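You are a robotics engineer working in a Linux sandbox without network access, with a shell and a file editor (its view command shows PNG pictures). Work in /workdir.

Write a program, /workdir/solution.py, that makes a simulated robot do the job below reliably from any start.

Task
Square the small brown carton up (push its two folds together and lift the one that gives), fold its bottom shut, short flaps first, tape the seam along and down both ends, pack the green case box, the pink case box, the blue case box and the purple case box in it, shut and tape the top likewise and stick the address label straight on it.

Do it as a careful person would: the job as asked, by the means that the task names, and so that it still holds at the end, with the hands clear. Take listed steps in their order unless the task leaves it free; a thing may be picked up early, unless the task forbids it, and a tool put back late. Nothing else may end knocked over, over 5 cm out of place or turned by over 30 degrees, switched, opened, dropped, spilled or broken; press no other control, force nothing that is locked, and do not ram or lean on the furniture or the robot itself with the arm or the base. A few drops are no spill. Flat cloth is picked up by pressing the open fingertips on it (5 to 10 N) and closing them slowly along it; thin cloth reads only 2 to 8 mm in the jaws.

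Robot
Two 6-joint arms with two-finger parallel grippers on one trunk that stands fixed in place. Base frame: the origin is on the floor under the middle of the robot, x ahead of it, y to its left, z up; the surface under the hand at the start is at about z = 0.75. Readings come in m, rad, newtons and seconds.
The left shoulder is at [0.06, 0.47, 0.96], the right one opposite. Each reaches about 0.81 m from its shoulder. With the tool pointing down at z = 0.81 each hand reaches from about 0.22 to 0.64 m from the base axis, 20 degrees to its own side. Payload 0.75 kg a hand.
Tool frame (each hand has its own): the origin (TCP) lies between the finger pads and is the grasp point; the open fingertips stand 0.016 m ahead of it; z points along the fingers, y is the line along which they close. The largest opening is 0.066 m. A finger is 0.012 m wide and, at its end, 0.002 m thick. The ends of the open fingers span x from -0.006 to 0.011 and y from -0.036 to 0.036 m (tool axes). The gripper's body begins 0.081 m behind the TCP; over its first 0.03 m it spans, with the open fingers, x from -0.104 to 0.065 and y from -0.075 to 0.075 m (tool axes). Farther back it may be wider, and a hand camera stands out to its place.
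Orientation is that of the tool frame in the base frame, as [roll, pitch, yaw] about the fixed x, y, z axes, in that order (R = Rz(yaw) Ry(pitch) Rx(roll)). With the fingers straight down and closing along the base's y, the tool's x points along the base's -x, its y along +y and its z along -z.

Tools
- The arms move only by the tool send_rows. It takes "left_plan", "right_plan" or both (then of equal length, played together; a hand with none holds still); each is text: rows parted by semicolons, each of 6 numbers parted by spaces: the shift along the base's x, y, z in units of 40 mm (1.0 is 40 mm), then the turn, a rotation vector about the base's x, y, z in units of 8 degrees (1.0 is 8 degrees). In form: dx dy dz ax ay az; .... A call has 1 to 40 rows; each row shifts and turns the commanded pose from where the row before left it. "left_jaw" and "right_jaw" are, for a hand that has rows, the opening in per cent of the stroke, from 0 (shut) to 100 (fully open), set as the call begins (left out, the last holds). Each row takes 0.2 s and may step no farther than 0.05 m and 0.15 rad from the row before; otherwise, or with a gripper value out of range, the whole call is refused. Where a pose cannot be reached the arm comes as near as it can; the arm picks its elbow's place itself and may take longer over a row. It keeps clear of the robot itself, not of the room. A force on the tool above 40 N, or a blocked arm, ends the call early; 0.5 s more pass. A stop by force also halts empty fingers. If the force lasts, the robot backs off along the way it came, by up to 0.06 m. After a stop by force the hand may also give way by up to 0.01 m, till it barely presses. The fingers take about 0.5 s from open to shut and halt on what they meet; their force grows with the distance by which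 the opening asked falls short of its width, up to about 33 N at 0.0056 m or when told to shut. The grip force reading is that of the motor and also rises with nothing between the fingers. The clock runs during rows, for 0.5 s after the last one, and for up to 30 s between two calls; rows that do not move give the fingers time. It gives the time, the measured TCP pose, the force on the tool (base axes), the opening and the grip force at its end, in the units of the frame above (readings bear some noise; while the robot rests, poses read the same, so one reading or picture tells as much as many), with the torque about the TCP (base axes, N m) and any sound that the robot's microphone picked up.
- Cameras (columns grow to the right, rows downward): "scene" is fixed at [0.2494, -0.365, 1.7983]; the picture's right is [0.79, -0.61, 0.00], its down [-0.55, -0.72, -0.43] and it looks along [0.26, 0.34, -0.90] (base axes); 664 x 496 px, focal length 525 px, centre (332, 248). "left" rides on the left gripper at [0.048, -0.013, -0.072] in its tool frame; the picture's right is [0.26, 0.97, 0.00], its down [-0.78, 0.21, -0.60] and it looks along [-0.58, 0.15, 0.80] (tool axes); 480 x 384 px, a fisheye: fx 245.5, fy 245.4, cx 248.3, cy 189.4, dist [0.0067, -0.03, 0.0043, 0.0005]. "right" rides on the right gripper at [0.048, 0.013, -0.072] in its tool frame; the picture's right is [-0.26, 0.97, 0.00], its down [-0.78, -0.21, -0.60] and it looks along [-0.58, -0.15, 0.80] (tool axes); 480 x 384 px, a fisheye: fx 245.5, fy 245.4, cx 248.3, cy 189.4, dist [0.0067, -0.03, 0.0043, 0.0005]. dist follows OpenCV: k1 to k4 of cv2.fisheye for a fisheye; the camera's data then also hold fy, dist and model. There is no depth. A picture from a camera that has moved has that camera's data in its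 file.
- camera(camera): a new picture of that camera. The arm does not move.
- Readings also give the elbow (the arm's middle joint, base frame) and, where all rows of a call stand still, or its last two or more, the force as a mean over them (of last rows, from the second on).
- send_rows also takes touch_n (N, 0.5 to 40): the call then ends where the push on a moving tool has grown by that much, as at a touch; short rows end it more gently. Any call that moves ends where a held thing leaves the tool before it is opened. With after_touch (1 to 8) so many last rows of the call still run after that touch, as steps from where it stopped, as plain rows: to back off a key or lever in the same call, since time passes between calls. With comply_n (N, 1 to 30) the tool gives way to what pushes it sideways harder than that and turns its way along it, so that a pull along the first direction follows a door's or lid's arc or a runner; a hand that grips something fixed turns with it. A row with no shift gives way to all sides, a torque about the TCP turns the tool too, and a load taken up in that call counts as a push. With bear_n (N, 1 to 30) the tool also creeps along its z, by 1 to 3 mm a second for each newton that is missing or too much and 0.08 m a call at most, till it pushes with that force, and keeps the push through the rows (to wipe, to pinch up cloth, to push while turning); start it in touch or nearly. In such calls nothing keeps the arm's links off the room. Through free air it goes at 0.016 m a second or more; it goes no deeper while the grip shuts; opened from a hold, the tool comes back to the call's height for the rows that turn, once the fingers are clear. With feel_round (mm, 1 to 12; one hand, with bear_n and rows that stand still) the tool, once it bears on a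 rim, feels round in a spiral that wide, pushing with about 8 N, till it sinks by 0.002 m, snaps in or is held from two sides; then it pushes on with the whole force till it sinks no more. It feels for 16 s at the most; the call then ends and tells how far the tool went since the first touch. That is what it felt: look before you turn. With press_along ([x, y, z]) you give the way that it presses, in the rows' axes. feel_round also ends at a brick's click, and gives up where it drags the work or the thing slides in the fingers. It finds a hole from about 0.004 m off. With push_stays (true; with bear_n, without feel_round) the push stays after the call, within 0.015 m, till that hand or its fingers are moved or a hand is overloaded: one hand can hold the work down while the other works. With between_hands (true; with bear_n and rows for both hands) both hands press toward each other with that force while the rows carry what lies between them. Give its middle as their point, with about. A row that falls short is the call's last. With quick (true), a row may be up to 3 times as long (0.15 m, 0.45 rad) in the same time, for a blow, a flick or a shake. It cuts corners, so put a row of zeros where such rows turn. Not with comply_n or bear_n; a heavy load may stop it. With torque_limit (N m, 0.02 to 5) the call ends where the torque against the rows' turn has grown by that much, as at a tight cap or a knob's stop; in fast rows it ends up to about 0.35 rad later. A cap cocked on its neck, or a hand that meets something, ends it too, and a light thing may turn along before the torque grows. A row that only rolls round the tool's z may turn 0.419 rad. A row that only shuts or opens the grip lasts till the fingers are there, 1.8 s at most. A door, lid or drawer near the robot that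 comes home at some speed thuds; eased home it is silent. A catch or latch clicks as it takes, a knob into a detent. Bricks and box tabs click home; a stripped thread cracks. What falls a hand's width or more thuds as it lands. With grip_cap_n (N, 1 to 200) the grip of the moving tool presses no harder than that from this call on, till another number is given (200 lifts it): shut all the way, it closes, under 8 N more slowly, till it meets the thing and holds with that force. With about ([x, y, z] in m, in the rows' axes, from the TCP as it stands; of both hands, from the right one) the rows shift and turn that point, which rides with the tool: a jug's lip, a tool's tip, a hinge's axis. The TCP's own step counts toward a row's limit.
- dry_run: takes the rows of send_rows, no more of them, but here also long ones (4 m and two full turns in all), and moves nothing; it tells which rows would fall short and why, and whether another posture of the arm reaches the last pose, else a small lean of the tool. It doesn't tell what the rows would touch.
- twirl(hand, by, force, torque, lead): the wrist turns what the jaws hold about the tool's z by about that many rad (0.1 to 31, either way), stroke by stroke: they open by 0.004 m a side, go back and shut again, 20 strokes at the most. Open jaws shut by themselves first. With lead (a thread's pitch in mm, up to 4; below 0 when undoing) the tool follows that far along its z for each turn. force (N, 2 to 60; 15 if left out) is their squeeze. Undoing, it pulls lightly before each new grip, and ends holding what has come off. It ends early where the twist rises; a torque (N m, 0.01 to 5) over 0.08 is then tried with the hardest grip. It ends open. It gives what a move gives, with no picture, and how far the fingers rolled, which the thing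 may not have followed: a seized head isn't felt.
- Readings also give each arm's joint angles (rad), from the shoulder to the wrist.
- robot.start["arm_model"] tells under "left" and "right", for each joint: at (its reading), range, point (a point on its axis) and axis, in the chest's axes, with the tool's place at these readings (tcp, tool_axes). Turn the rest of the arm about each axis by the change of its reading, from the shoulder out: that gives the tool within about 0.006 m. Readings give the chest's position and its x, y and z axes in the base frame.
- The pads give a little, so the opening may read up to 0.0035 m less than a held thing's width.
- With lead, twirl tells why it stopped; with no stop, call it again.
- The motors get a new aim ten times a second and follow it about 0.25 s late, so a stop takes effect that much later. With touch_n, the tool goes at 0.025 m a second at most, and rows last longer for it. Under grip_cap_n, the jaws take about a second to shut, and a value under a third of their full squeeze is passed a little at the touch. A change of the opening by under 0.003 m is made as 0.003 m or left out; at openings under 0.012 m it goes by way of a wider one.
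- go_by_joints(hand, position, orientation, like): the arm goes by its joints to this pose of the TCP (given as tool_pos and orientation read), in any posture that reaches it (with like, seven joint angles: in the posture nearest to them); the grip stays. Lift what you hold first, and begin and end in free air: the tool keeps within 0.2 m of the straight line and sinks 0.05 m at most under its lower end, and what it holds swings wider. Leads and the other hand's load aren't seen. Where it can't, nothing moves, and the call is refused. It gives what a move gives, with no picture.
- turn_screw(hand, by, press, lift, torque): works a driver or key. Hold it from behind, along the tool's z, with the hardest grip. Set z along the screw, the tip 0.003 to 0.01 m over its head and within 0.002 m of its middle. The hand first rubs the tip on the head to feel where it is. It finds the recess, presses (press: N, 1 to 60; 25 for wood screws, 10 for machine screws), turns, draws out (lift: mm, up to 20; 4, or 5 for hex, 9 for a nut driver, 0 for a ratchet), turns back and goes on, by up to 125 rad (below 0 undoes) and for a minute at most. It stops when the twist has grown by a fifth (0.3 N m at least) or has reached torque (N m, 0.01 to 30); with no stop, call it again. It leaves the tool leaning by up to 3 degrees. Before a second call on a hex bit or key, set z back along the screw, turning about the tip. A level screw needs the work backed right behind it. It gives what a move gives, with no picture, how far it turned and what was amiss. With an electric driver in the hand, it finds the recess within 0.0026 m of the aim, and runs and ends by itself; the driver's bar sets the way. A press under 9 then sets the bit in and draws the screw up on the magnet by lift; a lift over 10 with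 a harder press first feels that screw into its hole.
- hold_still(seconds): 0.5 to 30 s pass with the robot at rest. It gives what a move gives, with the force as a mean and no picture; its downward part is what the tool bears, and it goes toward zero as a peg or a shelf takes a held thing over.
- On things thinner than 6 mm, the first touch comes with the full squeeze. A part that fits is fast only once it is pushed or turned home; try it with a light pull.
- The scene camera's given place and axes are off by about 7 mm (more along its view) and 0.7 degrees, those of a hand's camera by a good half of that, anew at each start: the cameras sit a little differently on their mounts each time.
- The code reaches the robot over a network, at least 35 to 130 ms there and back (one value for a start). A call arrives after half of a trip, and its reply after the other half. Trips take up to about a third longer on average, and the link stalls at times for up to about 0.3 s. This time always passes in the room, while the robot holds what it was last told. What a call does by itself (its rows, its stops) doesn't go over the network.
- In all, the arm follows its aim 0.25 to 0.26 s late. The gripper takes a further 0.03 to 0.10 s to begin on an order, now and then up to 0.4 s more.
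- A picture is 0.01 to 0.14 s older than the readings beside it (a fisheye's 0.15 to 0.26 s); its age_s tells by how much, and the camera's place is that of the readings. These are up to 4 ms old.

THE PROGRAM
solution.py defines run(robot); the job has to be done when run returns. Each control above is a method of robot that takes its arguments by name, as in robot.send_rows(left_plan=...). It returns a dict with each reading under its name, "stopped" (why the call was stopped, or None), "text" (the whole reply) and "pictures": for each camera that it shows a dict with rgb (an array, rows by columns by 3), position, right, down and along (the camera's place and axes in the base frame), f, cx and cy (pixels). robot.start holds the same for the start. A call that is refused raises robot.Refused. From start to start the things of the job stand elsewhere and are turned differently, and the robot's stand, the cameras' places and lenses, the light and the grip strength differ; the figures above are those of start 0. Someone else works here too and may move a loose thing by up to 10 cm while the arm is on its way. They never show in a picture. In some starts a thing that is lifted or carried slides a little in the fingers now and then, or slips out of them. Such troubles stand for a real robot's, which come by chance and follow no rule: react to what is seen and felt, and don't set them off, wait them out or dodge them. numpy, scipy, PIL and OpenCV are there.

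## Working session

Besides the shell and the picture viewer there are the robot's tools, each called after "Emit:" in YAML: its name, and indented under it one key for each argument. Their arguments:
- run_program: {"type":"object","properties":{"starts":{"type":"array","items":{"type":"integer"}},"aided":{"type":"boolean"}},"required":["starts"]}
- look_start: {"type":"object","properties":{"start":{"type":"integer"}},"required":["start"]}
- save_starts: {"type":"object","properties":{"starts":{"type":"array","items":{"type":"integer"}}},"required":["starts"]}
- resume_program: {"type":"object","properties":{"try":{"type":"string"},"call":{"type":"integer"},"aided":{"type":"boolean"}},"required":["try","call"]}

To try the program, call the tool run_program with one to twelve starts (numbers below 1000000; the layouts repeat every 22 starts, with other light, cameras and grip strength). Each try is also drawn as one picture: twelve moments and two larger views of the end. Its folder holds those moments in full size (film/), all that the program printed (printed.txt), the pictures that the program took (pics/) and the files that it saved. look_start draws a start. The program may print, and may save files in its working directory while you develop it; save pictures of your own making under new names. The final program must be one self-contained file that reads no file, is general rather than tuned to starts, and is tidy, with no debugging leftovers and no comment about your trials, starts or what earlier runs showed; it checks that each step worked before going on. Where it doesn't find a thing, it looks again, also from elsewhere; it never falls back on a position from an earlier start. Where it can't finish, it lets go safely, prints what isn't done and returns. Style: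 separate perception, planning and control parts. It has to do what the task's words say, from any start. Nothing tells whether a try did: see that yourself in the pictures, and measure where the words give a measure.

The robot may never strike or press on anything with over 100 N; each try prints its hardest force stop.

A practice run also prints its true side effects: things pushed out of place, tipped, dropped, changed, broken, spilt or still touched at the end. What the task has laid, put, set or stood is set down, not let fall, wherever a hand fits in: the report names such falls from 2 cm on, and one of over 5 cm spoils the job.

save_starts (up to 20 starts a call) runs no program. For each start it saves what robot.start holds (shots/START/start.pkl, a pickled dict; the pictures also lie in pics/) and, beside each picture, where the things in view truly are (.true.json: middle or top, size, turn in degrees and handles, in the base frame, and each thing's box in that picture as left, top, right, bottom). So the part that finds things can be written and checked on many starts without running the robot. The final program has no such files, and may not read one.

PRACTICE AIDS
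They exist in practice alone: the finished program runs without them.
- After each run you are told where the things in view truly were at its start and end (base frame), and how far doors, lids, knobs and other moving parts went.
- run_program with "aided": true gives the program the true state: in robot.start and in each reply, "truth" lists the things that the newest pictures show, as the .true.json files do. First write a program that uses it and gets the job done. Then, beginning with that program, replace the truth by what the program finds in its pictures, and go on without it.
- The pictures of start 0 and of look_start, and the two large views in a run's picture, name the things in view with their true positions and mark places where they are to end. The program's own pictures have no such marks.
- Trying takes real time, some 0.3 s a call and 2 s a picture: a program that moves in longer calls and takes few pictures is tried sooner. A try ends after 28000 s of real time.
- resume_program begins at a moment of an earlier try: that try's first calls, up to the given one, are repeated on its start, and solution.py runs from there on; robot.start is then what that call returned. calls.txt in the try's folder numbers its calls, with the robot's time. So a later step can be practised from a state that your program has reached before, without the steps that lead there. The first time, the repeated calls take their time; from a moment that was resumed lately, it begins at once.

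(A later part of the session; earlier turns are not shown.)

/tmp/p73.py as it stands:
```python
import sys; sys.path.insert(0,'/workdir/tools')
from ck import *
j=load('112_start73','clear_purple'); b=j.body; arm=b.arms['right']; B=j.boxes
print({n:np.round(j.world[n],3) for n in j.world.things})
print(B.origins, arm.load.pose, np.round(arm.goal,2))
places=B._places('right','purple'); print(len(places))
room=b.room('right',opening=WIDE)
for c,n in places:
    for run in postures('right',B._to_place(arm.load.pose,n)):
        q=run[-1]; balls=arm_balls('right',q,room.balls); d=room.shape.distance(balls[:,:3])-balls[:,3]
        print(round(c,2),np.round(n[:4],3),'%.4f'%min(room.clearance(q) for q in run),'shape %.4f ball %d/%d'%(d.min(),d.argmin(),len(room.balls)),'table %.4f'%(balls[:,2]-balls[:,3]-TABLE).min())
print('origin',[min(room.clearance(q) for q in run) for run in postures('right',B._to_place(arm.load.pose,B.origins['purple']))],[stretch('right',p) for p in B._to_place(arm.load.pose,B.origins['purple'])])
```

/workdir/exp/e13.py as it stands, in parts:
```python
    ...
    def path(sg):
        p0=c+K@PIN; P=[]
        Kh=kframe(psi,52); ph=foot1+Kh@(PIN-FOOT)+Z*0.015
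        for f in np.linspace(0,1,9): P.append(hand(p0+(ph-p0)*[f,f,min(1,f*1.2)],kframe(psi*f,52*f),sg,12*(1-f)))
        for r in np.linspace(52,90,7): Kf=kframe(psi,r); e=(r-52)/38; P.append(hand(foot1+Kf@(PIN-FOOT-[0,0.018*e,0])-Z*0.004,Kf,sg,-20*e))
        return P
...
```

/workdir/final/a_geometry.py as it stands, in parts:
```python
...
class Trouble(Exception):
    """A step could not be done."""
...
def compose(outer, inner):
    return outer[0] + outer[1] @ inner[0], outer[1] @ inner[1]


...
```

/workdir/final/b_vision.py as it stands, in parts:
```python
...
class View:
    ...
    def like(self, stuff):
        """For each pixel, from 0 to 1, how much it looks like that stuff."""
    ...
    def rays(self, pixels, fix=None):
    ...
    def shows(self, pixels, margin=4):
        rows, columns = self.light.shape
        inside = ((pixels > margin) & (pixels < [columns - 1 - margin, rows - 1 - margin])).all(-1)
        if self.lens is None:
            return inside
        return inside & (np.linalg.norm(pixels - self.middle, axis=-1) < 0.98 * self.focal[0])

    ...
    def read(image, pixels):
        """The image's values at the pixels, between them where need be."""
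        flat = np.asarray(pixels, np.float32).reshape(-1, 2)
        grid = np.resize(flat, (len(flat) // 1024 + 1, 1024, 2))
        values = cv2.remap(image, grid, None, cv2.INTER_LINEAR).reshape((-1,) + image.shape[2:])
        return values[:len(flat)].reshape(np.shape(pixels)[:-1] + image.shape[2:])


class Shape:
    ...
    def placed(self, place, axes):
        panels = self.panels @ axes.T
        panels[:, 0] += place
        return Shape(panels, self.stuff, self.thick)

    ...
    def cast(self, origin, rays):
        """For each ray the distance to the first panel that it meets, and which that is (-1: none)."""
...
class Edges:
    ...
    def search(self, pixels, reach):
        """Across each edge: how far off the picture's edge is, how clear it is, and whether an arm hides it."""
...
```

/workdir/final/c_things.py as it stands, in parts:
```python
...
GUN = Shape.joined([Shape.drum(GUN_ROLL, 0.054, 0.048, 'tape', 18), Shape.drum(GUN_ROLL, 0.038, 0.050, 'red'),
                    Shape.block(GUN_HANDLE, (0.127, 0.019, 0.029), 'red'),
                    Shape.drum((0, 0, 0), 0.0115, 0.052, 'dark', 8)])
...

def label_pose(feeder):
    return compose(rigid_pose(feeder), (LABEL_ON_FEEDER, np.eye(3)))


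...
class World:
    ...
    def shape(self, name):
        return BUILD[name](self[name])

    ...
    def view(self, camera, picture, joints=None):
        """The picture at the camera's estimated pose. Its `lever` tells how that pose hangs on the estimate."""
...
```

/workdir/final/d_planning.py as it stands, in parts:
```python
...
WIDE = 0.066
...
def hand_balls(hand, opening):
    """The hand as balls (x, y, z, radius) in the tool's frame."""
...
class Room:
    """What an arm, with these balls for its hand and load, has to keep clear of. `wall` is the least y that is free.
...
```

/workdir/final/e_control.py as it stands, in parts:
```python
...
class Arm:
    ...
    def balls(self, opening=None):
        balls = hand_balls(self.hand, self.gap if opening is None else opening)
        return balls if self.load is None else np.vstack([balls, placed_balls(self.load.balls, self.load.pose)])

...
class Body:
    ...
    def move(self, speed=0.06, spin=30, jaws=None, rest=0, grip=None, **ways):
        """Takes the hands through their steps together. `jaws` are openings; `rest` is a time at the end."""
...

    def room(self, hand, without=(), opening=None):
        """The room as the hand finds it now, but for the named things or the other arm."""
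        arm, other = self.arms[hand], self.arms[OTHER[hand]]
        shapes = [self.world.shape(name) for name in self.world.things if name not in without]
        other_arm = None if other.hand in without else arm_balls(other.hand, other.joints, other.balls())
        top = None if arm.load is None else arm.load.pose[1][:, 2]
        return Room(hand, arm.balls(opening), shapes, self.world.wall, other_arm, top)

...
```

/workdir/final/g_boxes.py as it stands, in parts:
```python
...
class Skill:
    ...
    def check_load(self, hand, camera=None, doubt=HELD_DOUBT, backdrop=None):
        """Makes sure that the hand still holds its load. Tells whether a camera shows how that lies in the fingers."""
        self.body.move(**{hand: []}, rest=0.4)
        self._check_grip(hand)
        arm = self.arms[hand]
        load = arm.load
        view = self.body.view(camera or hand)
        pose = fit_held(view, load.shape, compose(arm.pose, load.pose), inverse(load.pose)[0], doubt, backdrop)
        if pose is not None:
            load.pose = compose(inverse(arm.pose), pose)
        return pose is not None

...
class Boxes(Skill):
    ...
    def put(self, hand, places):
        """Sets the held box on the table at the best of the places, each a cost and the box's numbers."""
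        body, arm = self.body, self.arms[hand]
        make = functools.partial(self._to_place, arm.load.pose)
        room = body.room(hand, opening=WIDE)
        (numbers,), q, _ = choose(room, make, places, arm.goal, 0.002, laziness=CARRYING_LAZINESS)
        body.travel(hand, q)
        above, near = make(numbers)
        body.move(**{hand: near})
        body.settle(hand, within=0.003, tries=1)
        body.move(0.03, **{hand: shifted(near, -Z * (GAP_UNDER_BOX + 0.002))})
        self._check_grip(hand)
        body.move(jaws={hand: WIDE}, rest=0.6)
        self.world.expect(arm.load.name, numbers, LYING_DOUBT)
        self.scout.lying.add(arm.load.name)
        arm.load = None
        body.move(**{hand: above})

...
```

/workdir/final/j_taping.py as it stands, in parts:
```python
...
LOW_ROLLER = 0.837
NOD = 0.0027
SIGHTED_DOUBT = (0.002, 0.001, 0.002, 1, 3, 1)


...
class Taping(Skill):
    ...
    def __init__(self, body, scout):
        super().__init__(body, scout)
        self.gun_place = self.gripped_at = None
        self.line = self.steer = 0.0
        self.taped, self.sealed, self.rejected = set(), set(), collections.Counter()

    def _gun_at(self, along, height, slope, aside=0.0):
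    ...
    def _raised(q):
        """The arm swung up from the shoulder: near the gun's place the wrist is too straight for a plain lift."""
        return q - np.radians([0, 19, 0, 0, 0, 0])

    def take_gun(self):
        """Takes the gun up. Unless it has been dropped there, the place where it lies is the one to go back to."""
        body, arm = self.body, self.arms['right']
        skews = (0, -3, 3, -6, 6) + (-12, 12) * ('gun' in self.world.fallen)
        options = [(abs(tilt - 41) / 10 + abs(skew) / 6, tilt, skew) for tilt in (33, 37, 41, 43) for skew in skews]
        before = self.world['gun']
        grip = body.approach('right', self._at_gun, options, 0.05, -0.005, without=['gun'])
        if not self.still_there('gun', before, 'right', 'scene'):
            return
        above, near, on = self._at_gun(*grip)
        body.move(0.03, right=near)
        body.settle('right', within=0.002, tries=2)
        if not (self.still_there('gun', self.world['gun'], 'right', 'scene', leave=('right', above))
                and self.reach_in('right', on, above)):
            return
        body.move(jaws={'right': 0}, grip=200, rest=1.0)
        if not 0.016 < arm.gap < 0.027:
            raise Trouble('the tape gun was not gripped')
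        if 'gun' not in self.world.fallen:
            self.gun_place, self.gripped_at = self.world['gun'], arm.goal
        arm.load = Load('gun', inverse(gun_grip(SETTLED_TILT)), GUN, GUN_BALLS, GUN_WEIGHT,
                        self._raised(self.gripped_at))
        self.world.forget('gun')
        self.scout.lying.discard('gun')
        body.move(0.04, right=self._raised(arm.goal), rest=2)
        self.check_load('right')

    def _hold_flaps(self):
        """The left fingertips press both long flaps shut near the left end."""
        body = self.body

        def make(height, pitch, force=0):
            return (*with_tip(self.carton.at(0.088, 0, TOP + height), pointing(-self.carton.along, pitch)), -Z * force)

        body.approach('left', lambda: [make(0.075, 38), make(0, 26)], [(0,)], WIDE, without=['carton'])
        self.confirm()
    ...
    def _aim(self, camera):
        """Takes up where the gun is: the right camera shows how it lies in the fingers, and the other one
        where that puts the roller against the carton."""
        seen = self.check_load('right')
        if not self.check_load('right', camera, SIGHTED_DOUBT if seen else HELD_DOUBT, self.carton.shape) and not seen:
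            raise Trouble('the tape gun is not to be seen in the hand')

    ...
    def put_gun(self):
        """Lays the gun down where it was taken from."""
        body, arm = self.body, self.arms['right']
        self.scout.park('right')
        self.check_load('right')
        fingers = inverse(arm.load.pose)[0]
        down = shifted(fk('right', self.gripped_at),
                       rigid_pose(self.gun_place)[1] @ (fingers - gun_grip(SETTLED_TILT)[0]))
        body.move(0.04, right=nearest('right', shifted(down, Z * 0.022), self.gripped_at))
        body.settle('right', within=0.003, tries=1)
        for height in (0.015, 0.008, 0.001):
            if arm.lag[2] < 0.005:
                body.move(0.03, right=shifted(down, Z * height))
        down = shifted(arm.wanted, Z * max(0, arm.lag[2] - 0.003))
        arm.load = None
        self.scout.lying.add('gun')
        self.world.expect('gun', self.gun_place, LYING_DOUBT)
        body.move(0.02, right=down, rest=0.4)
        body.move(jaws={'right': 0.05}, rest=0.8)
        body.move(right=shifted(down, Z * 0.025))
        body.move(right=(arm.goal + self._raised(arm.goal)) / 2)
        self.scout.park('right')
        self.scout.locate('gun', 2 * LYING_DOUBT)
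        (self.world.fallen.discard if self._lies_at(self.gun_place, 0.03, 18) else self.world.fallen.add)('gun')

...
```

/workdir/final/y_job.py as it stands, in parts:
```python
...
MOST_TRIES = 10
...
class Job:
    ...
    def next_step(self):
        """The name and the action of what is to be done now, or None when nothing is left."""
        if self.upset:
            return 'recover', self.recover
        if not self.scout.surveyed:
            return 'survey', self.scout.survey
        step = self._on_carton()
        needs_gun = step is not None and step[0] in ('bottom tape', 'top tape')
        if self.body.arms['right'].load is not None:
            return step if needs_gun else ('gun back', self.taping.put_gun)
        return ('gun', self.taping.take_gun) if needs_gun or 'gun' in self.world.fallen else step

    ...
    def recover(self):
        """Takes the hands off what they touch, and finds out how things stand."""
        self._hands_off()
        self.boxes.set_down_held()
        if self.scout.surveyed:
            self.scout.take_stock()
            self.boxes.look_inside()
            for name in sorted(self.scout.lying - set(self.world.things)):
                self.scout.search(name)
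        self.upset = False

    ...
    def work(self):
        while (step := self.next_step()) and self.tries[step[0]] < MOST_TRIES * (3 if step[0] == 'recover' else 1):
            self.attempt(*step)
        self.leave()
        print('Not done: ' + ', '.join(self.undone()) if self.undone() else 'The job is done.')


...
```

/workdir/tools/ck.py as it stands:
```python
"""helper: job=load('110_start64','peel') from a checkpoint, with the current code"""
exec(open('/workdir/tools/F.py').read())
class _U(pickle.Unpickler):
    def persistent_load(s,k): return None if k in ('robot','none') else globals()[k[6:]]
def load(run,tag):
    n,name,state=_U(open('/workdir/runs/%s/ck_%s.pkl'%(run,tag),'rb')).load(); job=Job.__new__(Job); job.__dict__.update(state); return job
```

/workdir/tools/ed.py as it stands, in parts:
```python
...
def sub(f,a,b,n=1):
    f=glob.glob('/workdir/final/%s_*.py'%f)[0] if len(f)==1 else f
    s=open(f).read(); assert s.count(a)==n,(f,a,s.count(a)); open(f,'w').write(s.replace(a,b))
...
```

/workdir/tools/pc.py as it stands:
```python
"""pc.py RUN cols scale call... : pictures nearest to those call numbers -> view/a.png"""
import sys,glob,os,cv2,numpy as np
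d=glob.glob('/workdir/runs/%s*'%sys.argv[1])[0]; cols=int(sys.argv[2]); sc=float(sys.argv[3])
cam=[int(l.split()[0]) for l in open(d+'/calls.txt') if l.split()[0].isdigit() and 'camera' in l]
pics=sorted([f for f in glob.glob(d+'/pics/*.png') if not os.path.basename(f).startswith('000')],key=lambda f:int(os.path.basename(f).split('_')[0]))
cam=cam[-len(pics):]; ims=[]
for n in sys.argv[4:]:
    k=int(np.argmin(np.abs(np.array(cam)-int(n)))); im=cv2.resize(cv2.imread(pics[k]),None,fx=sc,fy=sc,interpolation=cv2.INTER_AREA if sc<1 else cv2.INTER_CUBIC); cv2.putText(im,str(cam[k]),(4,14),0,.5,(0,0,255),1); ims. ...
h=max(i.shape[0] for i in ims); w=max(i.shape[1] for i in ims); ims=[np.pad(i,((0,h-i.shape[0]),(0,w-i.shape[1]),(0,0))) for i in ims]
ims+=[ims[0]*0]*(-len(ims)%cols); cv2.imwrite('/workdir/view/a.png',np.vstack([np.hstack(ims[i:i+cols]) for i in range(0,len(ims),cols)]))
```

```bash
cd /workdir && sed -i "s/'clear_purple')/'clear_purple2')/" /tmp/p73.py && python3 /tmp/p73.py | tail -n +2 | head -60
```

```text
{'pink': array([  0.3465,   0.3378,   0.769 , -52.0913,   0.    ,   0.    ,   0.054 ]), 'blue': array([ 0.5299,  0.305 ,  0.769 , 90.713 ,  0.    ,  0.    ,  0.054 ]), 'green': array([ 0.4068,  0.2023,  0.769 , 83.2915,  0.    ,  0.    ,  0.054 ]), 'purple': array([  0.6234,  -0.2795,   0.769 , -77.4011,   0.    ,   0.    ,   0.054 ])} (array([ 0.0002, -0.    ,  0.0147]), array([[ 1.,  0.,  0.],
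       [ 0., -1.,  0.],
       [ 0.,  0., -1.]])) [ 0.33  0.87  0.91 -0.02  1.2  -1.45]
224
1.36 [   0.34    -0.04     0.777 -121.232] 0.0001 shape 0.0001 ball 49/51 table 0.0130
1.11 [   0.34    -0.04     0.777 -106.232] 0.0001 shape 0.0001 ball 49/51 table 0.0130
1.11 [ 0.34  -0.04   0.777 73.768] 0.0001 shape 0.0001 ball 45/51 table 0.0130
0.86 [  0.34   -0.04    0.777 -91.232] 0.0001 shape 0.0001 ball 49/51 table 0.0130
0.86 [ 0.34  -0.04   0.777 88.768] 0.0001 shape 0.0001 ball 45/51 table 0.0130
0.61 [  0.34   -0.04    0.777 -76.232] 0.0001 shape 0.0001 ball 49/51 table 0.0130
0.61 [  0.34   -0.04    0.777 103.768] 0.0001 shape 0.0001 ball 45/51 table 0.0130
1.18 [   0.34    -0.01     0.777 -119.744] 0.0003 shape 0.0003 ball 50/51 table 0.0130
0.93 [   0.34    -0.01     0.777 -104.744] 0.0003 shape 0.0003 ball 50/51 table 0.0130
0.93 [ 0.34  -0.01   0.777 75.256] 0.0003 shape 0.0003 ball 45/51 table 0.0130
0.68 [  0.34   -0.01    0.777 -89.744] 0.0003 shape 0.0003 ball 49/51 table 0.0130
0.68 [ 0.34  -0.01   0.777 90.256] 0.0003 shape 0.0003 ball 46/51 table 0.0130
0.43 [  0.34   -0.01    0.777 -74.744] 0.0003 shape 0.0003 ball 49/51 table 0.0130
0.43 [  0.34   -0.01    0.777 105.256] 0.0003 shape 0.0003 ball 46/51 table 0.0130
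0.75 [   0.34     0.02     0.777 -103.109] 0.0013 shape 0.0013 ball 50/51 table 0.0130
0.75 [ 0.34   0.02   0.777 76.891] 0.0013 shape 0.0013 ball 45/51 table 0.0130
0.5 [  0.34    0.02    0.777 -88.109] 0.0013 shape 0.0013 ball 49/51 table 0.0130
0.5 [ 0.34   0.02   0.777 91.891] 0.0013 shape 0.0013 ball 46/51 table 0.0130
1.86 [   0.38    -0.04     0.777 -147.894] 0.0001 shape 0.0001 ball 50/51 table 0.0130
1.86 [ 0.38  -0.04   0.777 32.106] 0.0001 shape 0.0001 ball 45/51 table 0.0130
1.61 [   0.38    -0.04     0.777 -132.894] 0.0001 shape 0.0001 ball 49/51 table 0.0130
1.61 [ 0.38  -0.04   0.777 47.106] 0.0001 shape 0.0001 ball 45/51 table 0.0130
1.36 [   0.38    -0.04     0.777 -117.894] 0.0001 shape 0.0001 ball 49/51 table 0.0130
1.36 [ 0.38  -0.04   0.777 62.106] 0.0001 shape 0.0001 ball 45/51 table 0.0130
1.11 [   0.38    -0.04     0.777 -102.894] 0.0001 shape 0.0001 ball 49/51 table 0.0130
1.11 [ 0.38  -0.04   0.777 77.106] 0.0001 shape 0.0001 ball 45/51 table 0.0130
0.86 [  0.38   -0.04    0.777 -87.894] 0.0001 shape 0.0001 ball 49/51 table 0.0130
0.86 [ 0.38  -0.04   0.777 92.106] 0.0001 shape 0.0001 ball 45/51 table 0.0130
0.61 [  0.38   -0.04    0.777 -72.894] 0.0001 shape 0.0001 ball 49/51 table 0.0130
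0.61 [  0.38   -0.04    0.777 107.106] 0.0001 shape 0.0001 ball 45/51 table 0.0130
0.36 [  0.38   -0.04    0.777 -57.894] 0.0001 shape 0.0001 ball 49/51 table 0.0130
0.36 [  0.38   -0.04    0.777 122.106] 0.0001 shape 0.0001 ball 45/51 table 0.0130
0.61 [  0.38   -0.04    0.777 -42.894] 0.0001 shape 0.0001 ball 49/51 table 0.0130
0.61 [  0.38   -0.04    0.777 137.106] 0.0001 shape 0.0001 ball 46/51 table 0.0130
0.86 [  0.38   -0.04    0.777 -27.894] 0.0001 shape 0.0001 ball 49/51 table 0.0130
0.86 [  0.38   -0.04    0.777 152.106] 0.0001 shape 0.0001 ball 46/51 table 0.0130
1.11 [  0.38   -0.04    0.777 -12.894] 0.0001 shape 0.0001 ball 49/51 table 0.0130
1.11 [  0.38   -0.04    0.777 167.106] 0.0001 shape 0.0001 ball 46/51 table 0.0130
1.36 [ 0.38  -0.04   0.777  2.106] 0.0002 shape 0.0002 ball 45/51 table 0.0130
1.36 [  0.38   -0.04    0.777 182.106] 0.0002 shape 0.0002 ball 50/51 table 0.0130
1.61 [ 0.38  -0.04   0.777 17.106] 0.0001 shape 0.0001 ball 45/51 table 0.0130
1.61 [  0.38   -0.04    0.777 197.106] 0.0001 shape 0.0001 ball 50/51 table 0.0130
1.68 [   0.38    -0.01     0.777 -146.31 ] 0.0006 shape 0.0006 ball 50/51 table 0.0130
1.68 [ 0.38  -0.01   0.777 33.69 ] 0.0006 shape 0.0006 ball 45/51 table 0.0130
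1.43 [   0.38    -0.01     0.777 -131.31 ] 0.0005 shape 0.0005 ball 50/51 table 0.0130
1.43 [ 0.38  -0.01   0.777 48.69 ] 0.0005 shape 0.0005 ball 45/51 table 0.0130
1.18 [   0.38    -0.01     0.777 -116.31 ] 0.0004 shape 0.0004 ball 50/51 table 0.0130
1.18 [ 0.38  -0.01   0.777 63.69 ] 0.0004 shape 0.0004 ball 45/51 table 0.0130
0.93 [   0.38    -0.01     0.777 -101.31 ] 0.0004 shape 0.0004 ball 50/51 table 0.0130
0.93 [ 0.38  -0.01   0.777 78.69 ] 0.0004 shape 0.0004 ball 45/51 table 0.0130
0.68 [  0.38   -0.01    0.777 -86.31 ] 0.0004 shape 0.0004 ball 49/51 table 0.0130
0.68 [ 0.38  -0.01   0.777 93.69 ] 0.0004 shape 0.0004 ball 46/51 table 0.0130
0.43 [  0.38   -0.01    0.777 -71.31 ] 0.0004 shape 0.0004 ball 49/51 table 0.0130
0.43 [  0.38   -0.01    0.777 108.69 ] 0.0004 shape 0.0004 ball 46/51 table 0.0130
0.18 [  0.38   -0.01    0.777 -56.31 ] 0.0005 shape 0.0005 ball 49/51 table 0.0130
0.18 [  0.38   -0.01    0.777 123.69 ] 0.0005 shape 0.0005 ball 46/51 table 0.0130
```

```bash
cd /workdir && python3 /tmp/p73.py | tail -1; cat final/h_erecting.py final/i_folding.py; cat tools/ed.py
```

```text
origin [] [0.6005803288013973, 0.5955647911969811]
# ======================================================================================
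# The steps: squaring the carton up, standing it on end, sliding it and turning it over
# ======================================================================================

FOLDING_STATION = (0.408, -0.11, -4.0)
PACKING_STATION = (0.405, 0.05, 0.0)
TAPING_STATION = (0.435, -0.16, 55.0)
CORNER_JAWS = 0.040
# While the carton is squared up: angles of its end walls, and how far each hand leans at them.
STOP_LEANS = ((45, 55, 65, 74, 80), (24, 30, 36, 44, 50))
LIFTER_LEANS = ((38, 45, 55, 65, 74, 80, 88), (5, 0, -8, -18, -25, -30, -32))
FINGER_FLANK = np.array([-0.00916, 0, 0.005])
FLAT_DOUBT = carton_doubt(place=0.004, yaw=1.5)
TUBE_DOUBT = carton_doubt(place=0.012, yaw=4, shear=6, upper=2, lower=2)
STANDING_DOUBT = carton_doubt(place=0.012, yaw=4, shear=3, upper=2, lower=2)


class Erecting(Skill):
    """Brings the carton into shape and into place."""

    def room_for(self, cartons):
        """How near the other things come to the carton in any of those states."""
        others = Shape.joined([self.world.shape(name) for name in self.scout.lying - {'carton'}])
        return min(others.distance(corners(carton.shape)).min() for carton in cartons)

    @staticmethod
    def opened(flat, angle, shift=0.0):
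        """The lying carton with its end walls at that angle to the table, the wall under it shifted along."""
        slide = flat.along * (HALF_WIDTH * (-sin(flat.shear) - cos(angle)) + shift)
        return flat.but(place=(flat.middle + slide)[:2], shear=angle - 90)

    def _shift(self, flat):
        """How far the carton is slid along as it opens, for the right hand to reach over it."""
        return min(0.0, -0.14 - self.opened(flat, 90).middle[1])

    def _squaring_cost(self, flat):
        states = [flat] + [self.opened(flat, angle, self._shift(flat)) for angle in (60, 90, 135)]
        right_tip = flat.middle - flat.along * 0.23
        gun = self.world.shape('gun').distance(right_tip[None] + Z * 0.02)[0]
        return (max(0, 1 - self.room_for(states) / 0.025) * 4 + max(0, 1 - gun / 0.05) * 4 + abs(flat.yaw) / 12
                + abs(flat.middle[0] - 0.42) / 0.04 + max(0, abs(flat.middle[1] + 0.19) - 0.04) / 0.04)

    def better_place(self):
        """The flat carton where both hands reach it and it has room to open, unless it lies about as well now."""
        flat = self.carton
        goals = [flat.but(place=(x, y), yaw=0) for x in (0.385, 0.40, 0.42) for y in np.arange(-0.28, -0.05, 0.03)]
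        goal = min(goals, key=lambda g: self._squaring_cost(g) + 3 * norm(g.middle - flat.middle))
        better = self._squaring_cost(flat) > self._squaring_cost(goal) + 0.8
        return goal if better and norm(goal.middle - flat.middle) > 0.01 else None

    def place_flat(self):
        self.scout.park('left')
        self.scout.locate('carton', FLAT_DOUBT)
        flat, goal = self.carton, self.better_place()
        if goal:
            spot = np.r_[(flat.middle - flat.along * 0.02)[:2], TABLE + 2 * CARD]
            dragged = self.drag('right', 'carton', spot, np.r_[goal.middle[:2], 0], 9, 0.05)
            self.world.expect('carton', dragged, FLAT_DOUBT)
            self.scout.park('right')
            self.scout.locate('carton', FLAT_DOUBT * 4)

    def square(self):
        """The left fingers stop the fold that lies on the table while the right ones push the other fold toward
        it and lift it. The walls are then bent well past upright, so that they spring back to square."""
        body, flat = self.body, self.carton
        shift, along = self._shift(flat), flat.along
        first = 2 if flat.is_flat else 90 + flat.shear
        felt = dict.fromkeys(HANDS, 0.0)

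        def foot(offset):
            return np.r_[self.opened(self.carton, 90).middle[:2], TABLE] + along * offset

        def stop(angle, moved=0.0, height=0.0):
            lean = np.interp(angle, *STOP_LEANS)
            axes = frame(-flat.up * 0.18 - along * sin(lean) - Z * cos(lean), -flat.up)
            return with_tip(foot(HALF_LENGTH + 0.006 + moved + felt['left']) + Z * height, axes)

        def lifter(angle, moved=0.0, height=0.0, lean=None):
            lean = np.interp(angle, *LIFTER_LEANS) if lean is None else lean
            fold = foot(moved + felt['right'] - HALF_LENGTH - 2 * HALF_WIDTH * cos(angle))
            axes = frame(along * sin(lean) - Z * cos(lean) - flat.up * np.interp(angle, (25, 90), (0, 0.25)), flat.up)
            return fold + Z * (0.005 + 2 * HALF_WIDTH * sin(angle) + height) - axes @ FINGER_FLANK, axes

        def both(angle, force, stop_press=10.0, press=0.0, share=0.0, height=0.0):
            """At that angle of the end walls: the squeeze, how hard each hand presses down, the share of the shift."""
            angle = max(angle, first)
            left = (*stop(angle, shift * share, 0.003 * (share > 0)), -along * force - Z * stop_press)
            return left, (*lifter(angle, shift * share, height), along * force - Z * press)

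        def go(*steps, speed=0.05):
            body.move(speed, 25, left=[left for left, _ in steps], right=[right for _, right in steps])

        def outside(height):
            return {'left': stop(first, 0.008, height), 'right': lifter(first, -0.008, height)}

        for hand in HANDS:
            body.approach(hand, lambda: [outside(0.05)[hand], outside(0.015)[hand]], [(0,)], 0)
        self.refine(FLAT_DOUBT, 'left', 'right', 'scene')
        body.move(**outside(0.012))
        body.settle(*HANDS)
        body.move(0.02, **{hand: (*pose, -2 * Z) for hand, pose in outside(0).items()})
        if flat.is_flat:
            go(both(2, 7, 2, 2), speed=0.02)
            felt = {hand: arm.lag @ along for hand, arm in self.arms.items()}
            go(both(2, 12, 10, 1), both(5, 16), both(9, 18), both(14, 20), both(20, 20), both(27, 14), speed=0.035)
            go(both(38, 9, 4))
            if self.arms['right'].lag @ along > 0.006:
                raise Trouble('the fold did not give')
        else:
            go(both(first, 3, 4), both(27, 6, 4), both(38, 6, 4), speed=0.035)
        go(both(45, 7, 0, 0, 0.45), both(55, 6, 0, 0, 1), both(65, 5, 0, 2, 1), both(74, 4, 0, 4, 1),
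           both(80, 3, 0, 6, 1, -0.002), both(88, 3, 0, 10, 1, -0.004))
        away = stop(90, shift + 0.03, 0.015)
        body.move(left=[away, shifted(away, along * 0.09 + Z * 0.05)])
        over = [(*lifter(angle, shift, -0.004), along * 3 - Z * 10) for angle in (97, 105, 113, 120, 128, 137)]
        body.move(0.04, right=over, rest=7)
        back = ((130, 0, -30), (118, 0, -30), (105, 0, -28), (95, 0.002, -20), (84, 0.01, -10))
        body.move(0.025, right=[lifter(angle, shift, height, lean) for angle, height, lean in back])
        body.move(right=shifted(self.arms['right'].wanted, -along * 0.04 + Z * 0.05))
        self.scout.verify(self.opened(self.carton, 90, shift), TUBE_DOUBT)

    def stand_up(self):
        """Pinches the topmost bottom flap, lifts the carton by it and swings it upright about its far lower edge."""
        body, tube, arm = self.body, self.carton, self.arms['right']
        goal = self.station(tube.but(roll=0, shear=0), FOLDING_STATION)
        foot = goal.at(0, HALF_WIDTH + 0.002, -LONG_RIM - FLAP)
        to_pinch = np.array([0.174, 0, 0.105 + LONG_RIM + FLAP])

        def make(yaw, flip, last_bend):
            def hand(place, carton_yaw, roll, bend):
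                return place, rz(carton_yaw) @ ry(roll + bend) @ rx(yaw) @ frame(-Z, flip * X)

            start = self.carton.at(0, -0.087, 0.105)
            hanging = foot + rz(goal.yaw) @ ry(-38) @ to_pinch + Z * 0.012
            poses = []
            for share in np.linspace(0, 1, 5):
                place = start + (hanging - start) * [share, share, min(1, 1.2 * share)]
                poses.append(hand(place, tube.yaw + (goal.yaw - tube.yaw) * share, 52 * share - 90, 12 * (1 - share)))
            for share in np.linspace(0, 1, 5):
                place = foot + rz(goal.yaw) @ ry(38 * share - 38) @ (to_pinch - X * 0.05 * sin(last_bend * share))
                poses.append(hand(place - Z * 0.002, goal.yaw, 38 * share - 38, -last_bend * share))
            return [backed(poses[0], 0.075), *poses, backed(poses[-1], 0.065)]

        options = [(abs(yaw - 25) / 40 + bend / 15, yaw, flip, bend)
                   for yaw in (15, 25, 35, 45) for flip in (1, -1) for bend in (0, 8, 16)]
        arguments = body.approach('right', make, options, 0.046, without=['carton'])
        self.refine(TUBE_DOUBT / 3, 'right', 'scene')
        poses = make(*arguments)
        body.move(right=poses[:2])
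        body.settle('right')
        body.move(jaws={'right': 0}, grip=10, rest=1.4)
        body.move(0.06, 17, right=poses[2:-1], rest=0.4)
        body.move(jaws={'right': 0.05}, rest=0.6)
        body.move(right=poses[-1], grip=200)
        self.scout.verify(goal, STANDING_DOUBT)

    def station(self, carton, wish):
        """The carton at that station (x, y, yaw), or as near to it as other things allow."""
        tried = [carton.but(place=(wish[0] + dx, wish[1] + dy), yaw=wish[2])
                 for dx in (0, -0.015) for dy in (0, -0.02, -0.04, 0.02, 0.04)]
        return min(tried, key=lambda c: max(0, 0.03 - self.room_for([c])) * 4 + norm(c.middle[:2] - wish[:2]))

    def stands_at(self, wish):
        now, goal = self.carton, self.station(self.carton, wish)
        return norm(goal.middle - now.middle) < 0.014 and abs(goal.yaw - now.yaw) < 5

    def slide(self, wish):
        """Takes the standing carton between both hands and slides it to the station."""
        self.scout.examine(self.doubt)
        if not self.stands_at(wish):
            self._slide(self.station(self.carton, wish))
            self.scout.examine(self.doubt)

    def _carry(self, goal, stages, holds, options, opening):
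        """Both hands take the carton through the stages: each a share of the way to the goal, a lift, a gap between
        fingers and card, and a squeeze. `holds(hand, carton, gap, *option)` gives a hand's pose and way of pushing."""
        body, chosen = self.body, {}

        def states(start):
            turned = np.r_[np.ones(5), np.zeros(9)] * (goal.numbers - start.numbers)
            return [Carton(start.numbers + turned * share).but(lift=lift) for share, lift, _, _ in stages]

        def way(hand, cartons, *option):
            held = [holds(hand, carton, gap, *option) for carton, (_, _, gap, _) in zip(cartons, stages)]
            return [(*pose, push * force) for (pose, push), (*_, force) in zip(held, stages)]

        cartons = states(self.carton)
        for hand in HANDS:
            make = functools.partial(way, hand, cartons)
            fit = clear_options(hand, make, options(hand), [carton.shape for carton in cartons], opening, 0.002, 0.02)
            chosen[hand] = body.approach(hand, make, fit, opening, without=['carton', OTHER[hand]])
        self.confirm()
        body.settle(*HANDS)
        ways = {hand: way(hand, states(self.carton), *chosen[hand]) for hand in HANDS}
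        body.move(0.03, **{hand: poses[1] for hand, poses in ways.items()}, rest=0.4)
        body.move(0.04, 18, **{hand: poses[2:-2] for hand, poses in ways.items()})
        body.move(0.02, **{hand: poses[-2:] for hand, poses in ways.items()})
        goal = goal.but(upper=90).turned_over() if goal.roll else goal
        self.world.expect('carton', goal.numbers, self.world.doubt('carton'))
        self.scout.park(*HANDS)

    @staticmethod
    def _clasp(hand, carton, gap, roll, pitch):
        """Both open fingertips on an end wall. They grip card only if they stand nearly square on it."""
        out = carton.along * SIDE[hand]
        axes = rz(carton.yaw) @ ry(carton.roll) @ pointing(-Y * SIDE[hand], pitch * cos(carton.roll), roll)
        to_open_end = 0.022 * (1 if carton.upper.sum() < carton.lower.sum() else -1)
        return with_tip(carton.at(SIDE[hand] * (HALF_LENGTH + CARD + gap), 0, to_open_end), axes), -out

    @staticmethod
    def _corner(hand, carton, gap, bearing, follow, pitch, roll):
        """The half-open jaws astride an upright corner: the left far one or the right near one."""
        normals = SIDE[hand] * np.array([carton.along, -carton.near])
        corner = carton.at(0, 0, 0.025 * (carton.lower.min() > 45)) + np.array([END, HALF_WIDTH + CARD]) @ normals
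        axes = pointing(rz(bearing + follow * carton.yaw) @ Y * -SIDE[hand], pitch, roll)
        for normal in normals:
            outer = np.sign(axes[:, 1] @ normal) * CORNER_JAWS / 2
            corner = corner + normal * (gap - min(axes @ [x, outer, 0] @ normal for x in (-0.006, 0.011)))
        return with_tip(corner, axes), level(carton.middle - corner)

    def _slide(self, goal):
        """A carton that is turned far is beyond a clasp and is taken by its corners, if flaps keep it square."""
        now = self.carton
        stages = [(0, 0, 0.018, 0), *[(share, 0, 0, 7) for share in (0, 0.25, 0.5, 0.75, 1, 1)], (1, 0, 0.018, 0)]
        loose = max(now.upper.max(), now.lower.max()) < 45
        clasps = [(0, roll, 7) for roll in (0, 30, -30)]
        if loose or max(abs(now.yaw), abs(goal.yaw)) < 20:
            try:
                return self._carry(goal, stages, self._clasp, lambda hand: clasps, WIDE)
            except NoRoom:
                if loose:
                    raise

        def options(hand):
            for option in itertools.product(range(-50, 11, 10), (1, 0.7), (25, 35, 45, 55), (0, 20, 40, 60)):
                across = [self._corner(hand, carton, 0, *option)[0][1][:, 1] @ carton.out[:2].T
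                          for carton in (now, goal)]
                skew = max(abs(heading(v * np.sign(v[0])) - 45) for v in across)
                if skew < 24:
                    yield (skew / 20 + abs(option[3]) / 80 + (option[2] > 45) / 2, *option)

        self._carry(goal, stages, self._corner, options, CORNER_JAWS)

    def turn_over(self):
        """Clasps the end walls between both hands' open fingertips, lifts the carton and rolls it half round."""
        self.scout.examine(self.doubt)
        now = self.carton
        goal = self.station(now, PACKING_STATION).but(roll=-180 if now.roll < 0 else 180)
        shares = np.linspace(0, 1, 13)
        high = TABLE + math.hypot(LONG_RIM + FLAP, HALF_WIDTH + CARD) + 0.015
        lifts = [high - now.but(roll=now.roll + share * (goal.roll - now.roll)).middle[2] for share in shares]
        stages = [(0, 0, 0.02, 0), (0, 0, 0, 9), *[(share, lift, 0, 9) for share, lift in zip(shares, lifts)],
                  (1, 0.008, 0, 9), (1, -0.002, 0, 9), (1, -0.002, 0.02, 0)]
        options = [(abs(pitch) / 10, roll, pitch) for roll in range(-180, 180, 30) for pitch in (0, 6)]
        self._carry(goal, stages, self._clasp, lambda hand: options, WIDE)
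        self.scout.verify(self.carton, self.doubt)

# ======================================================================================
# The steps: folding the flaps
# ======================================================================================

END_FLAP = {'left': LEFT, 'right': RIGHT}
FOLDED_DOUBT = carton_doubt(place=0.008, yaw=3, shear=2, upper=2)
SET_SHARE = 0.6
SETTING_TIME = 12


class Folding(Skill):
    """Creased card springs back, and the light carton slides from any push that nothing balances. So the flaps
    are bent in pairs or with the carton pressed down, and held until the creases have set."""

    def _inspect(self, expected, **more):
        """Takes the hands off and measures how the carton has come out."""
        self.world.expect('carton', expected.numbers, FOLDED_DOUBT)
        self.scout.park(*HANDS)
        views = self.scout.examine(FOLDED_DOUBT + carton_doubt(**more))
        if self.world.recognise(views, self.carton.after_mishap(), 0.01)[0]:
            raise Trouble('the flaps have not come out as they should')

    def short_flaps(self, deepest):
        """Bends both short flaps far in at once, so that they come to rest nearly level."""
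        body = self.body
        self.scout.examine(STANDING_DOUBT / 2)

        def push(hand, angle, gap=0.0, force=3.5):
            tip, normal = self.carton.on_flap(END_FLAP[hand], angle, 0.062, 0.0035 + gap)
            way = -level(self.carton.out[END_FLAP[hand]])
            axes = pointing(way, np.interp(angle, (0, 90, 140), (40, 48, 61)))
            return (*with_tip(tip, axes), -normal * force * (gap == 0))

        def both(*steps, speed=0.05, rest=0.0):
            body.move(speed, rest=rest, **{hand: [push(hand, *step) for step in steps] for hand in HANDS})

        first = self.carton.upper[[LEFT, RIGHT]].min()
        for hand in HANDS:
            body.approach(hand, lambda: [push(hand, first, 0.022), push(hand, deepest)], [(0,)], 0, without=['carton'])
        self.confirm()
        both((first, 0.012))
        body.settle(*HANDS)
        if first < 30:
            both((first, 0, 0), (15,), (30,), (45,), (60,), (45, 0, 1), (28, 0, 0), (45,))
        both(*[(angle,) for angle in np.linspace(max(first, 60), deepest, 6)], rest=0.4)
        body.wait(SETTING_TIME)
        both((deepest - 15, 0, 2), (100, 0, 1), (80, 0, 0), (60, 0.02), (40, 0.04))
        self._inspect(self.carton.but(short=SET_SHARE * deepest, shear=0), short=6)
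        if self.carton.upper[[LEFT, RIGHT]].min() < SET_SHARE * deepest - 14:
            raise Trouble('the short flaps did not stay down')

    def _fork(self, inset, height, roll, opening=WIDE, force=0.0):
        """The left hand astride the near flap's end: one fingertip is over the short flap, the other outside."""
        carton = self.carton
        tip = carton.at(HALF_LENGTH - inset, HALF_WIDTH - 0.042 - roll * 4e-5, LONG_RIM + height)
        return (*with_tip(tip, pointing(-carton.along, 30, -roll), opening / 2 + 0.001), -Z * force)

    def _thumb(self, height, force=0.0, inset=0.028):
        """The right fingertips over the short flap at their end."""
        carton = self.carton
        tip = carton.at(inset - HALF_LENGTH, -0.025, LONG_RIM + height)
        return (*with_tip(tip, pointing(carton.along, 34)), -Z * force)

    def bend_near_flap(self):
        """Both hands press the short flaps down while the left one rolls the near flap in over them."""
        body, fork, thumb = self.body, self._fork, self._thumb
        rolls = (35, 48, 60, 75, 90, 102)
        body.approach('right', lambda: [thumb(0.05), thumb(-0.008)], [(0,)], 0, without=['carton'])
        passed = [fork(-0.02, 0.06, 15), *[fork(0.028, 0, roll) for roll in (25, *rolls)], fork(-0.045, 0.02, 75)]
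        body.approach('left', lambda: passed, [(0,)], WIDE, without=['carton'])
        self.confirm()
        body.move(left=[fork(-0.01, 0.05, 15), fork(0.022, 0.035, 15)], right=[thumb(0.04), thumb(0.035)])
        body.settle(*HANDS)
        body.move(0.04, left=[fork(0.028, 0.006, 20), fork(0.028, -0.004, 25, force=15)],
                  right=[thumb(0.006), thumb(-0.007, 12)])
        body.move(0.05, 20, left=[fork(0.028, -0.004, roll, force=15) for roll in rolls])
        for opening in (0.057, 0.048, 0.040):
            body.move(jaws={'left': opening}, left=fork(0.028, -0.004, rolls[-1], opening, 15), grip=200, rest=0.4)
        body.wait(8)
        body.move(right=thumb(-0.007, 16), left=fork(0.028, -0.002, 98, 0.040, 2))
        body.move(jaws={'left': WIDE}, left=fork(0.028, 0.005, 90), rest=0.4)
        body.move(left=[fork(0, 0.008, 82), fork(-0.045, 0.02, 75)])
        body.move(0.04, right=[thumb(-0.002), thumb(0.03, 0, 0.01), thumb(0.05, 0, -0.03)])
        self._inspect(self.carton.but(upper=[87, 39, 87, self.carton.upper[FAR]]), upper=[0, 6, 0, 0])
        if self.carton.upper[NEAR] < 26:
            raise Trouble('the near flap did not bend')

    def long_flaps(self):
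        """The left hand shuts the near flap while the right one stops the carton by the far flap. Then the left
        hand presses the carton down while the right one shuts the far flap."""
        body, before, flaps = self.body, self.carton, {'left': NEAR, 'right': FAR}

        def way(hand, steps, yaw, pitch, roll):
            """Each step: the angles of the near and the far flap, the gap to them, and the pushes on them."""
            poses, carton = [], self.carton
            for near, far, gap, *forces in steps:
                angle, force = (near, forces[0]) if hand == 'left' else (far, forces[1])
                tip, normal = carton.on_flap(flaps[hand], max(angle, carton.upper[flaps[hand]]), 0.055, 0.002 + gap)
                axes = pointing(rz(yaw) @ carton.along * -SIDE[hand], pitch, roll)
                balance = carton.near * forces[1] * cos(far) * (hand == 'left' and near == 90)
                poses.append((*with_tip(tip + carton.along * 0.006 * SIDE[hand], axes), -normal * force - balance))
            return poses

        def both(*steps):
            body.move(0.04, **{hand: way(hand, steps, *chosen[hand]) for hand in HANDS})

        options = {'left': [(0, yaw, pitch, roll) for yaw in (30, 45) for pitch in (42, 50) for roll in (70, -70)],
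                   'right': [(0, 20, 42, 0), (0.3, 20, 46, 0), (1.5, 10, 50, 50), (2.5, 0, 50, 50)]}
        stages = ((0, 0, 0.03), (0, 0, 0), (90, 0, 0), (90, 25, 0), (90, 50, 0), (90, 90, 0), (50, 50, 0.02))
        passed = [(*stage, 0, 0) for stage in stages]
        shapes = [before.but(long=np.maximum(step[:2], before.upper[[NEAR, FAR]])).shape for step in passed]
        chosen = {}
        for hand in HANDS:
            make = functools.partial(way, hand, passed)
            fit = clear_options(hand, make, options[hand], shapes, 0, 0.006, 0.06)
            chosen[hand] = body.approach(hand, make, fit, 0, without=['carton'])
        self.confirm()
        both((0, 0, 0.018, 0, 0))
        body.settle(*HANDS)
        both((0, 0, 0, 0, 0), *[(angle, 2, 0, angle / 20, 1.5) for angle in range(50, 91, 10)], (90, 2, 0, 14, 1.5))
        both(*[(90, angle, 0, 14, 5.5) for angle in range(10, 91, 10)], (90, 90, 0, 8, 8))
        body.wait(SETTING_TIME)
        both(*[(angle, angle, gap, force, force)
               for angle, gap, force in ((90, 0, 5), (78, 0, 3), (66, 0, 1.5), (54, 0.002, 0), (48, 0.025, 0))])
        self._inspect(self.carton.but(short=88, long=SET_SHARE * 90), long=3)
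        if self.carton.upper[[NEAR, FAR]].min() < 44:
            raise Trouble('the long flaps did not stay down')

import glob
def sub(f,a,b,n=1):
    f=glob.glob('/workdir/final/%s_*.py'%f)[0] if len(f)==1 else f
    s=open(f).read(); assert s.count(a)==n,(f,a,s.count(a)); open(f,'w').write(s.replace(a,b))
def cut(f,a,b,new):
    """replaces from a up to (not including) b"""
    f=glob.glob('/workdir/final/%s_*.py'%f)[0] if len(f)==1 else f
    s=open(f).read(); assert s.count(a)==1,(f,a,s.count(a)); i=s.index(a); j=s.index(b,i+len(a)) if b else len(s); open(f,'w').write(s[:i]+new+s[j:])
```

```bash
cd /workdir && python3 - <<'E'
import sys; sys.path.insert(0,'tools')
from ed import *
sub('g',"""        room = body.room(hand, opening=WIDE)
        (numbers,), q, _""","""        room = body.room(hand, opening=WIDE, bare=True)
        (numbers,), q, _""")
sub('e','''    def room(self, hand, without=(), opening=None):
        """The room as the hand finds it now, but for the named things or the other arm."""''','''    def room(self, hand, without=(), opening=None, bare=False):
        """The room as the hand finds it now, but for the named things or the other arm; `bare` leaves its load out."""''')
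sub('e',"""        return Room(hand, arm.balls(opening), shapes, self.world.wall, other_arm, top)""","""        balls = hand_balls(hand, opening) if bare else arm.balls(opening)
        return Room(hand, balls, shapes, self.world.wall, other_arm, top)""")
# job loop
sub('y',"""self.tries[step[0]] < MOST_TRIES * (3 if step[0] == 'recover' else 1):""","""self.tries[step[0]] < MOST_TRIES:""")
sub('y',"""                self.scout.search(name)
        self.upset = False""","""                self.scout.search(name)
        self.upset, self.tries['recover'] = False, 0""")
sub('y',"""            return step if needs_gun else ('gun back', self.taping.put_gun)""","""            return step if needs_gun and not self.taping.loose else ('gun back', self.taping.put_gun)""")
# gun slide
sub('c','''def label_pose(feeder):''','''def filled(view, shape):
    """The share of a red or yellowish shape's picture, as far as no finger hides it, that has such a hue."""
    pixels = np.indices(view.light.shape)[::-1, ::8, ::8].reshape(2, -1).T
    pixels = pixels[view.shows(pixels) & (view.read(view.like('dark'), pixels) < 0.5)]
    pixels = pixels[shape.cast(view.pose()[0], view.rays(pixels))[1] >= 0]
    return (view.read(view.hue, pixels) @ [1, -1] > 0.2).mean()


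def label_pose(feeder):''')
sub('g',"""        view = self.body.view(camera or hand)
        pose = fit_held""","""        view = self.scout.view = self.body.view(camera or hand)
        pose = fit_held""")
sub('j',"""        self.line = self.steer = 0.0
        self.taped""","""        self.line = self.steer = 0.0
        self.loose, self.regrips = False, 0
        self.taped""")
sub('j',"""        body.move(0.04, right=self._raised(arm.goal), rest=2)
        self.check_load('right')
""","""        body.move(0.04, right=self._raised(arm.goal), rest=2)
        self._check_gun()

    def _check_gun(self):
        \"\"\"Tells whether the hand's camera shows how the gun lies. If it has slid, it has to be taken anew.\"\"\"
        arm, seen = self.arms['right'], self.check_load('right')
        if self.regrips < MOST_REGRIPS and filled(self.scout.view, GUN.placed(*compose(arm.pose, arm.load.pose))) < 0.88:
            self.loose, self.regrips = True, self.regrips + 1
            raise Trouble('the tape gun has slid in the fingers')
        return seen
""")
sub('j',"""        seen = self.check_load('right')
        if not self.check_load('right', camera""","""        seen = self._check_gun()
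        if not self.check_load('right', camera""")
sub('j',"""NOD = 0.0027
""","""NOD = 0.0027
MOST_REGRIPS = 3
""")
sub('j',"""        arm.load = None
        self.scout.lying.add('gun')""","""        arm.load, self.loose = None, False
        self.scout.lying.add('gun')""")
E
for s in 66 68 70 71 74 76 86; do echo $s $(grep -E "held label|END" runs/112_start$s/log.txt); done; python3 tools/pc.py 112_start86 3 1 $(grep -E "== (peel|label)" runs/112_start86/log.txt | sed -E 's/.*#([0-9]+).*/\1/' | tr '\n' ' ') ; grep -n -A12 "== peel" runs/112_start86/log.txt; tail -12 runs/112_start86/printed.txt | cut -c1-400
```

```text
66 held label ('scene',) True [ 2. -1. 0.] [ 0.1 0.3 -0.9] END #861 t1583 skew -0.5
68 held label ('scene',) True [ 0. 0. -0.] [ 0.7 -0.2 -0. ] END #1574 t2584 skew -0.2
70 held label ('scene',) True [ 3. -0. 0.] [0. 0.8 1.4] END #851 t1624 skew -1.6
71 held label ('scene',) True [-1. 1. -0.] [ 0.4 0.1 -0.2] END #794 t1477 skew 0.2
74 held label ('scene',) True [-0. -1. -0.] [-0.2 -0.3 1.6] END #825 t1610 skew -0.5
76 held label ('scene',) True [ 0. 0. -0.] [ 0.5 -0.2 -0.1] END #925 t1710 skew 0.2
86 held label ('scene',) False [0. 0. 0.] [0. 0. 0.] held label ('right',) True [-1. 3. 0.] [3.1 0.1 1.7] END #989 t1792 skew 4.0
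134:== peel #960 t1742
135-   held label ('scene',) False [0. 0. 0.] [0. 0. 0.]
136-   held label ('right',) True [-1.  3.  0.] [3.1 0.1 1.7]
137-    est [ 434 -159  804] yaw 54.5 roll 0 sh 2.2 up [90 88 90 88]
138-== label #987 t1792
139-    est [ 428 -155  804] yaw 54.5 roll 0 sh 2.1 up [90 88 90 88]
140-== label_inspect #989 t1792
141-The job is done.
142-END #989 t1792 skew 4.0
END #989 t1792 skew 4.0
```

```bash
cd /workdir && grep camera runs/112_start86/calls.txt | tail -9; python3 tools/pc.py 112_start86 3 1 $(grep camera runs/112_start86/calls.txt | tail -9 | awk '{print $1}' | sed -n '2,7p' | tr '\n' ' ')
```

```text
948 1724.5 s camera
959 1742.4 s camera
960 1742.6 s camera
963 1747.5 s camera
966 1750.0 s camera
968 1751.4 s camera
987 1791.5 s camera
988 1791.6 s camera
989 1792.1 s camera
```

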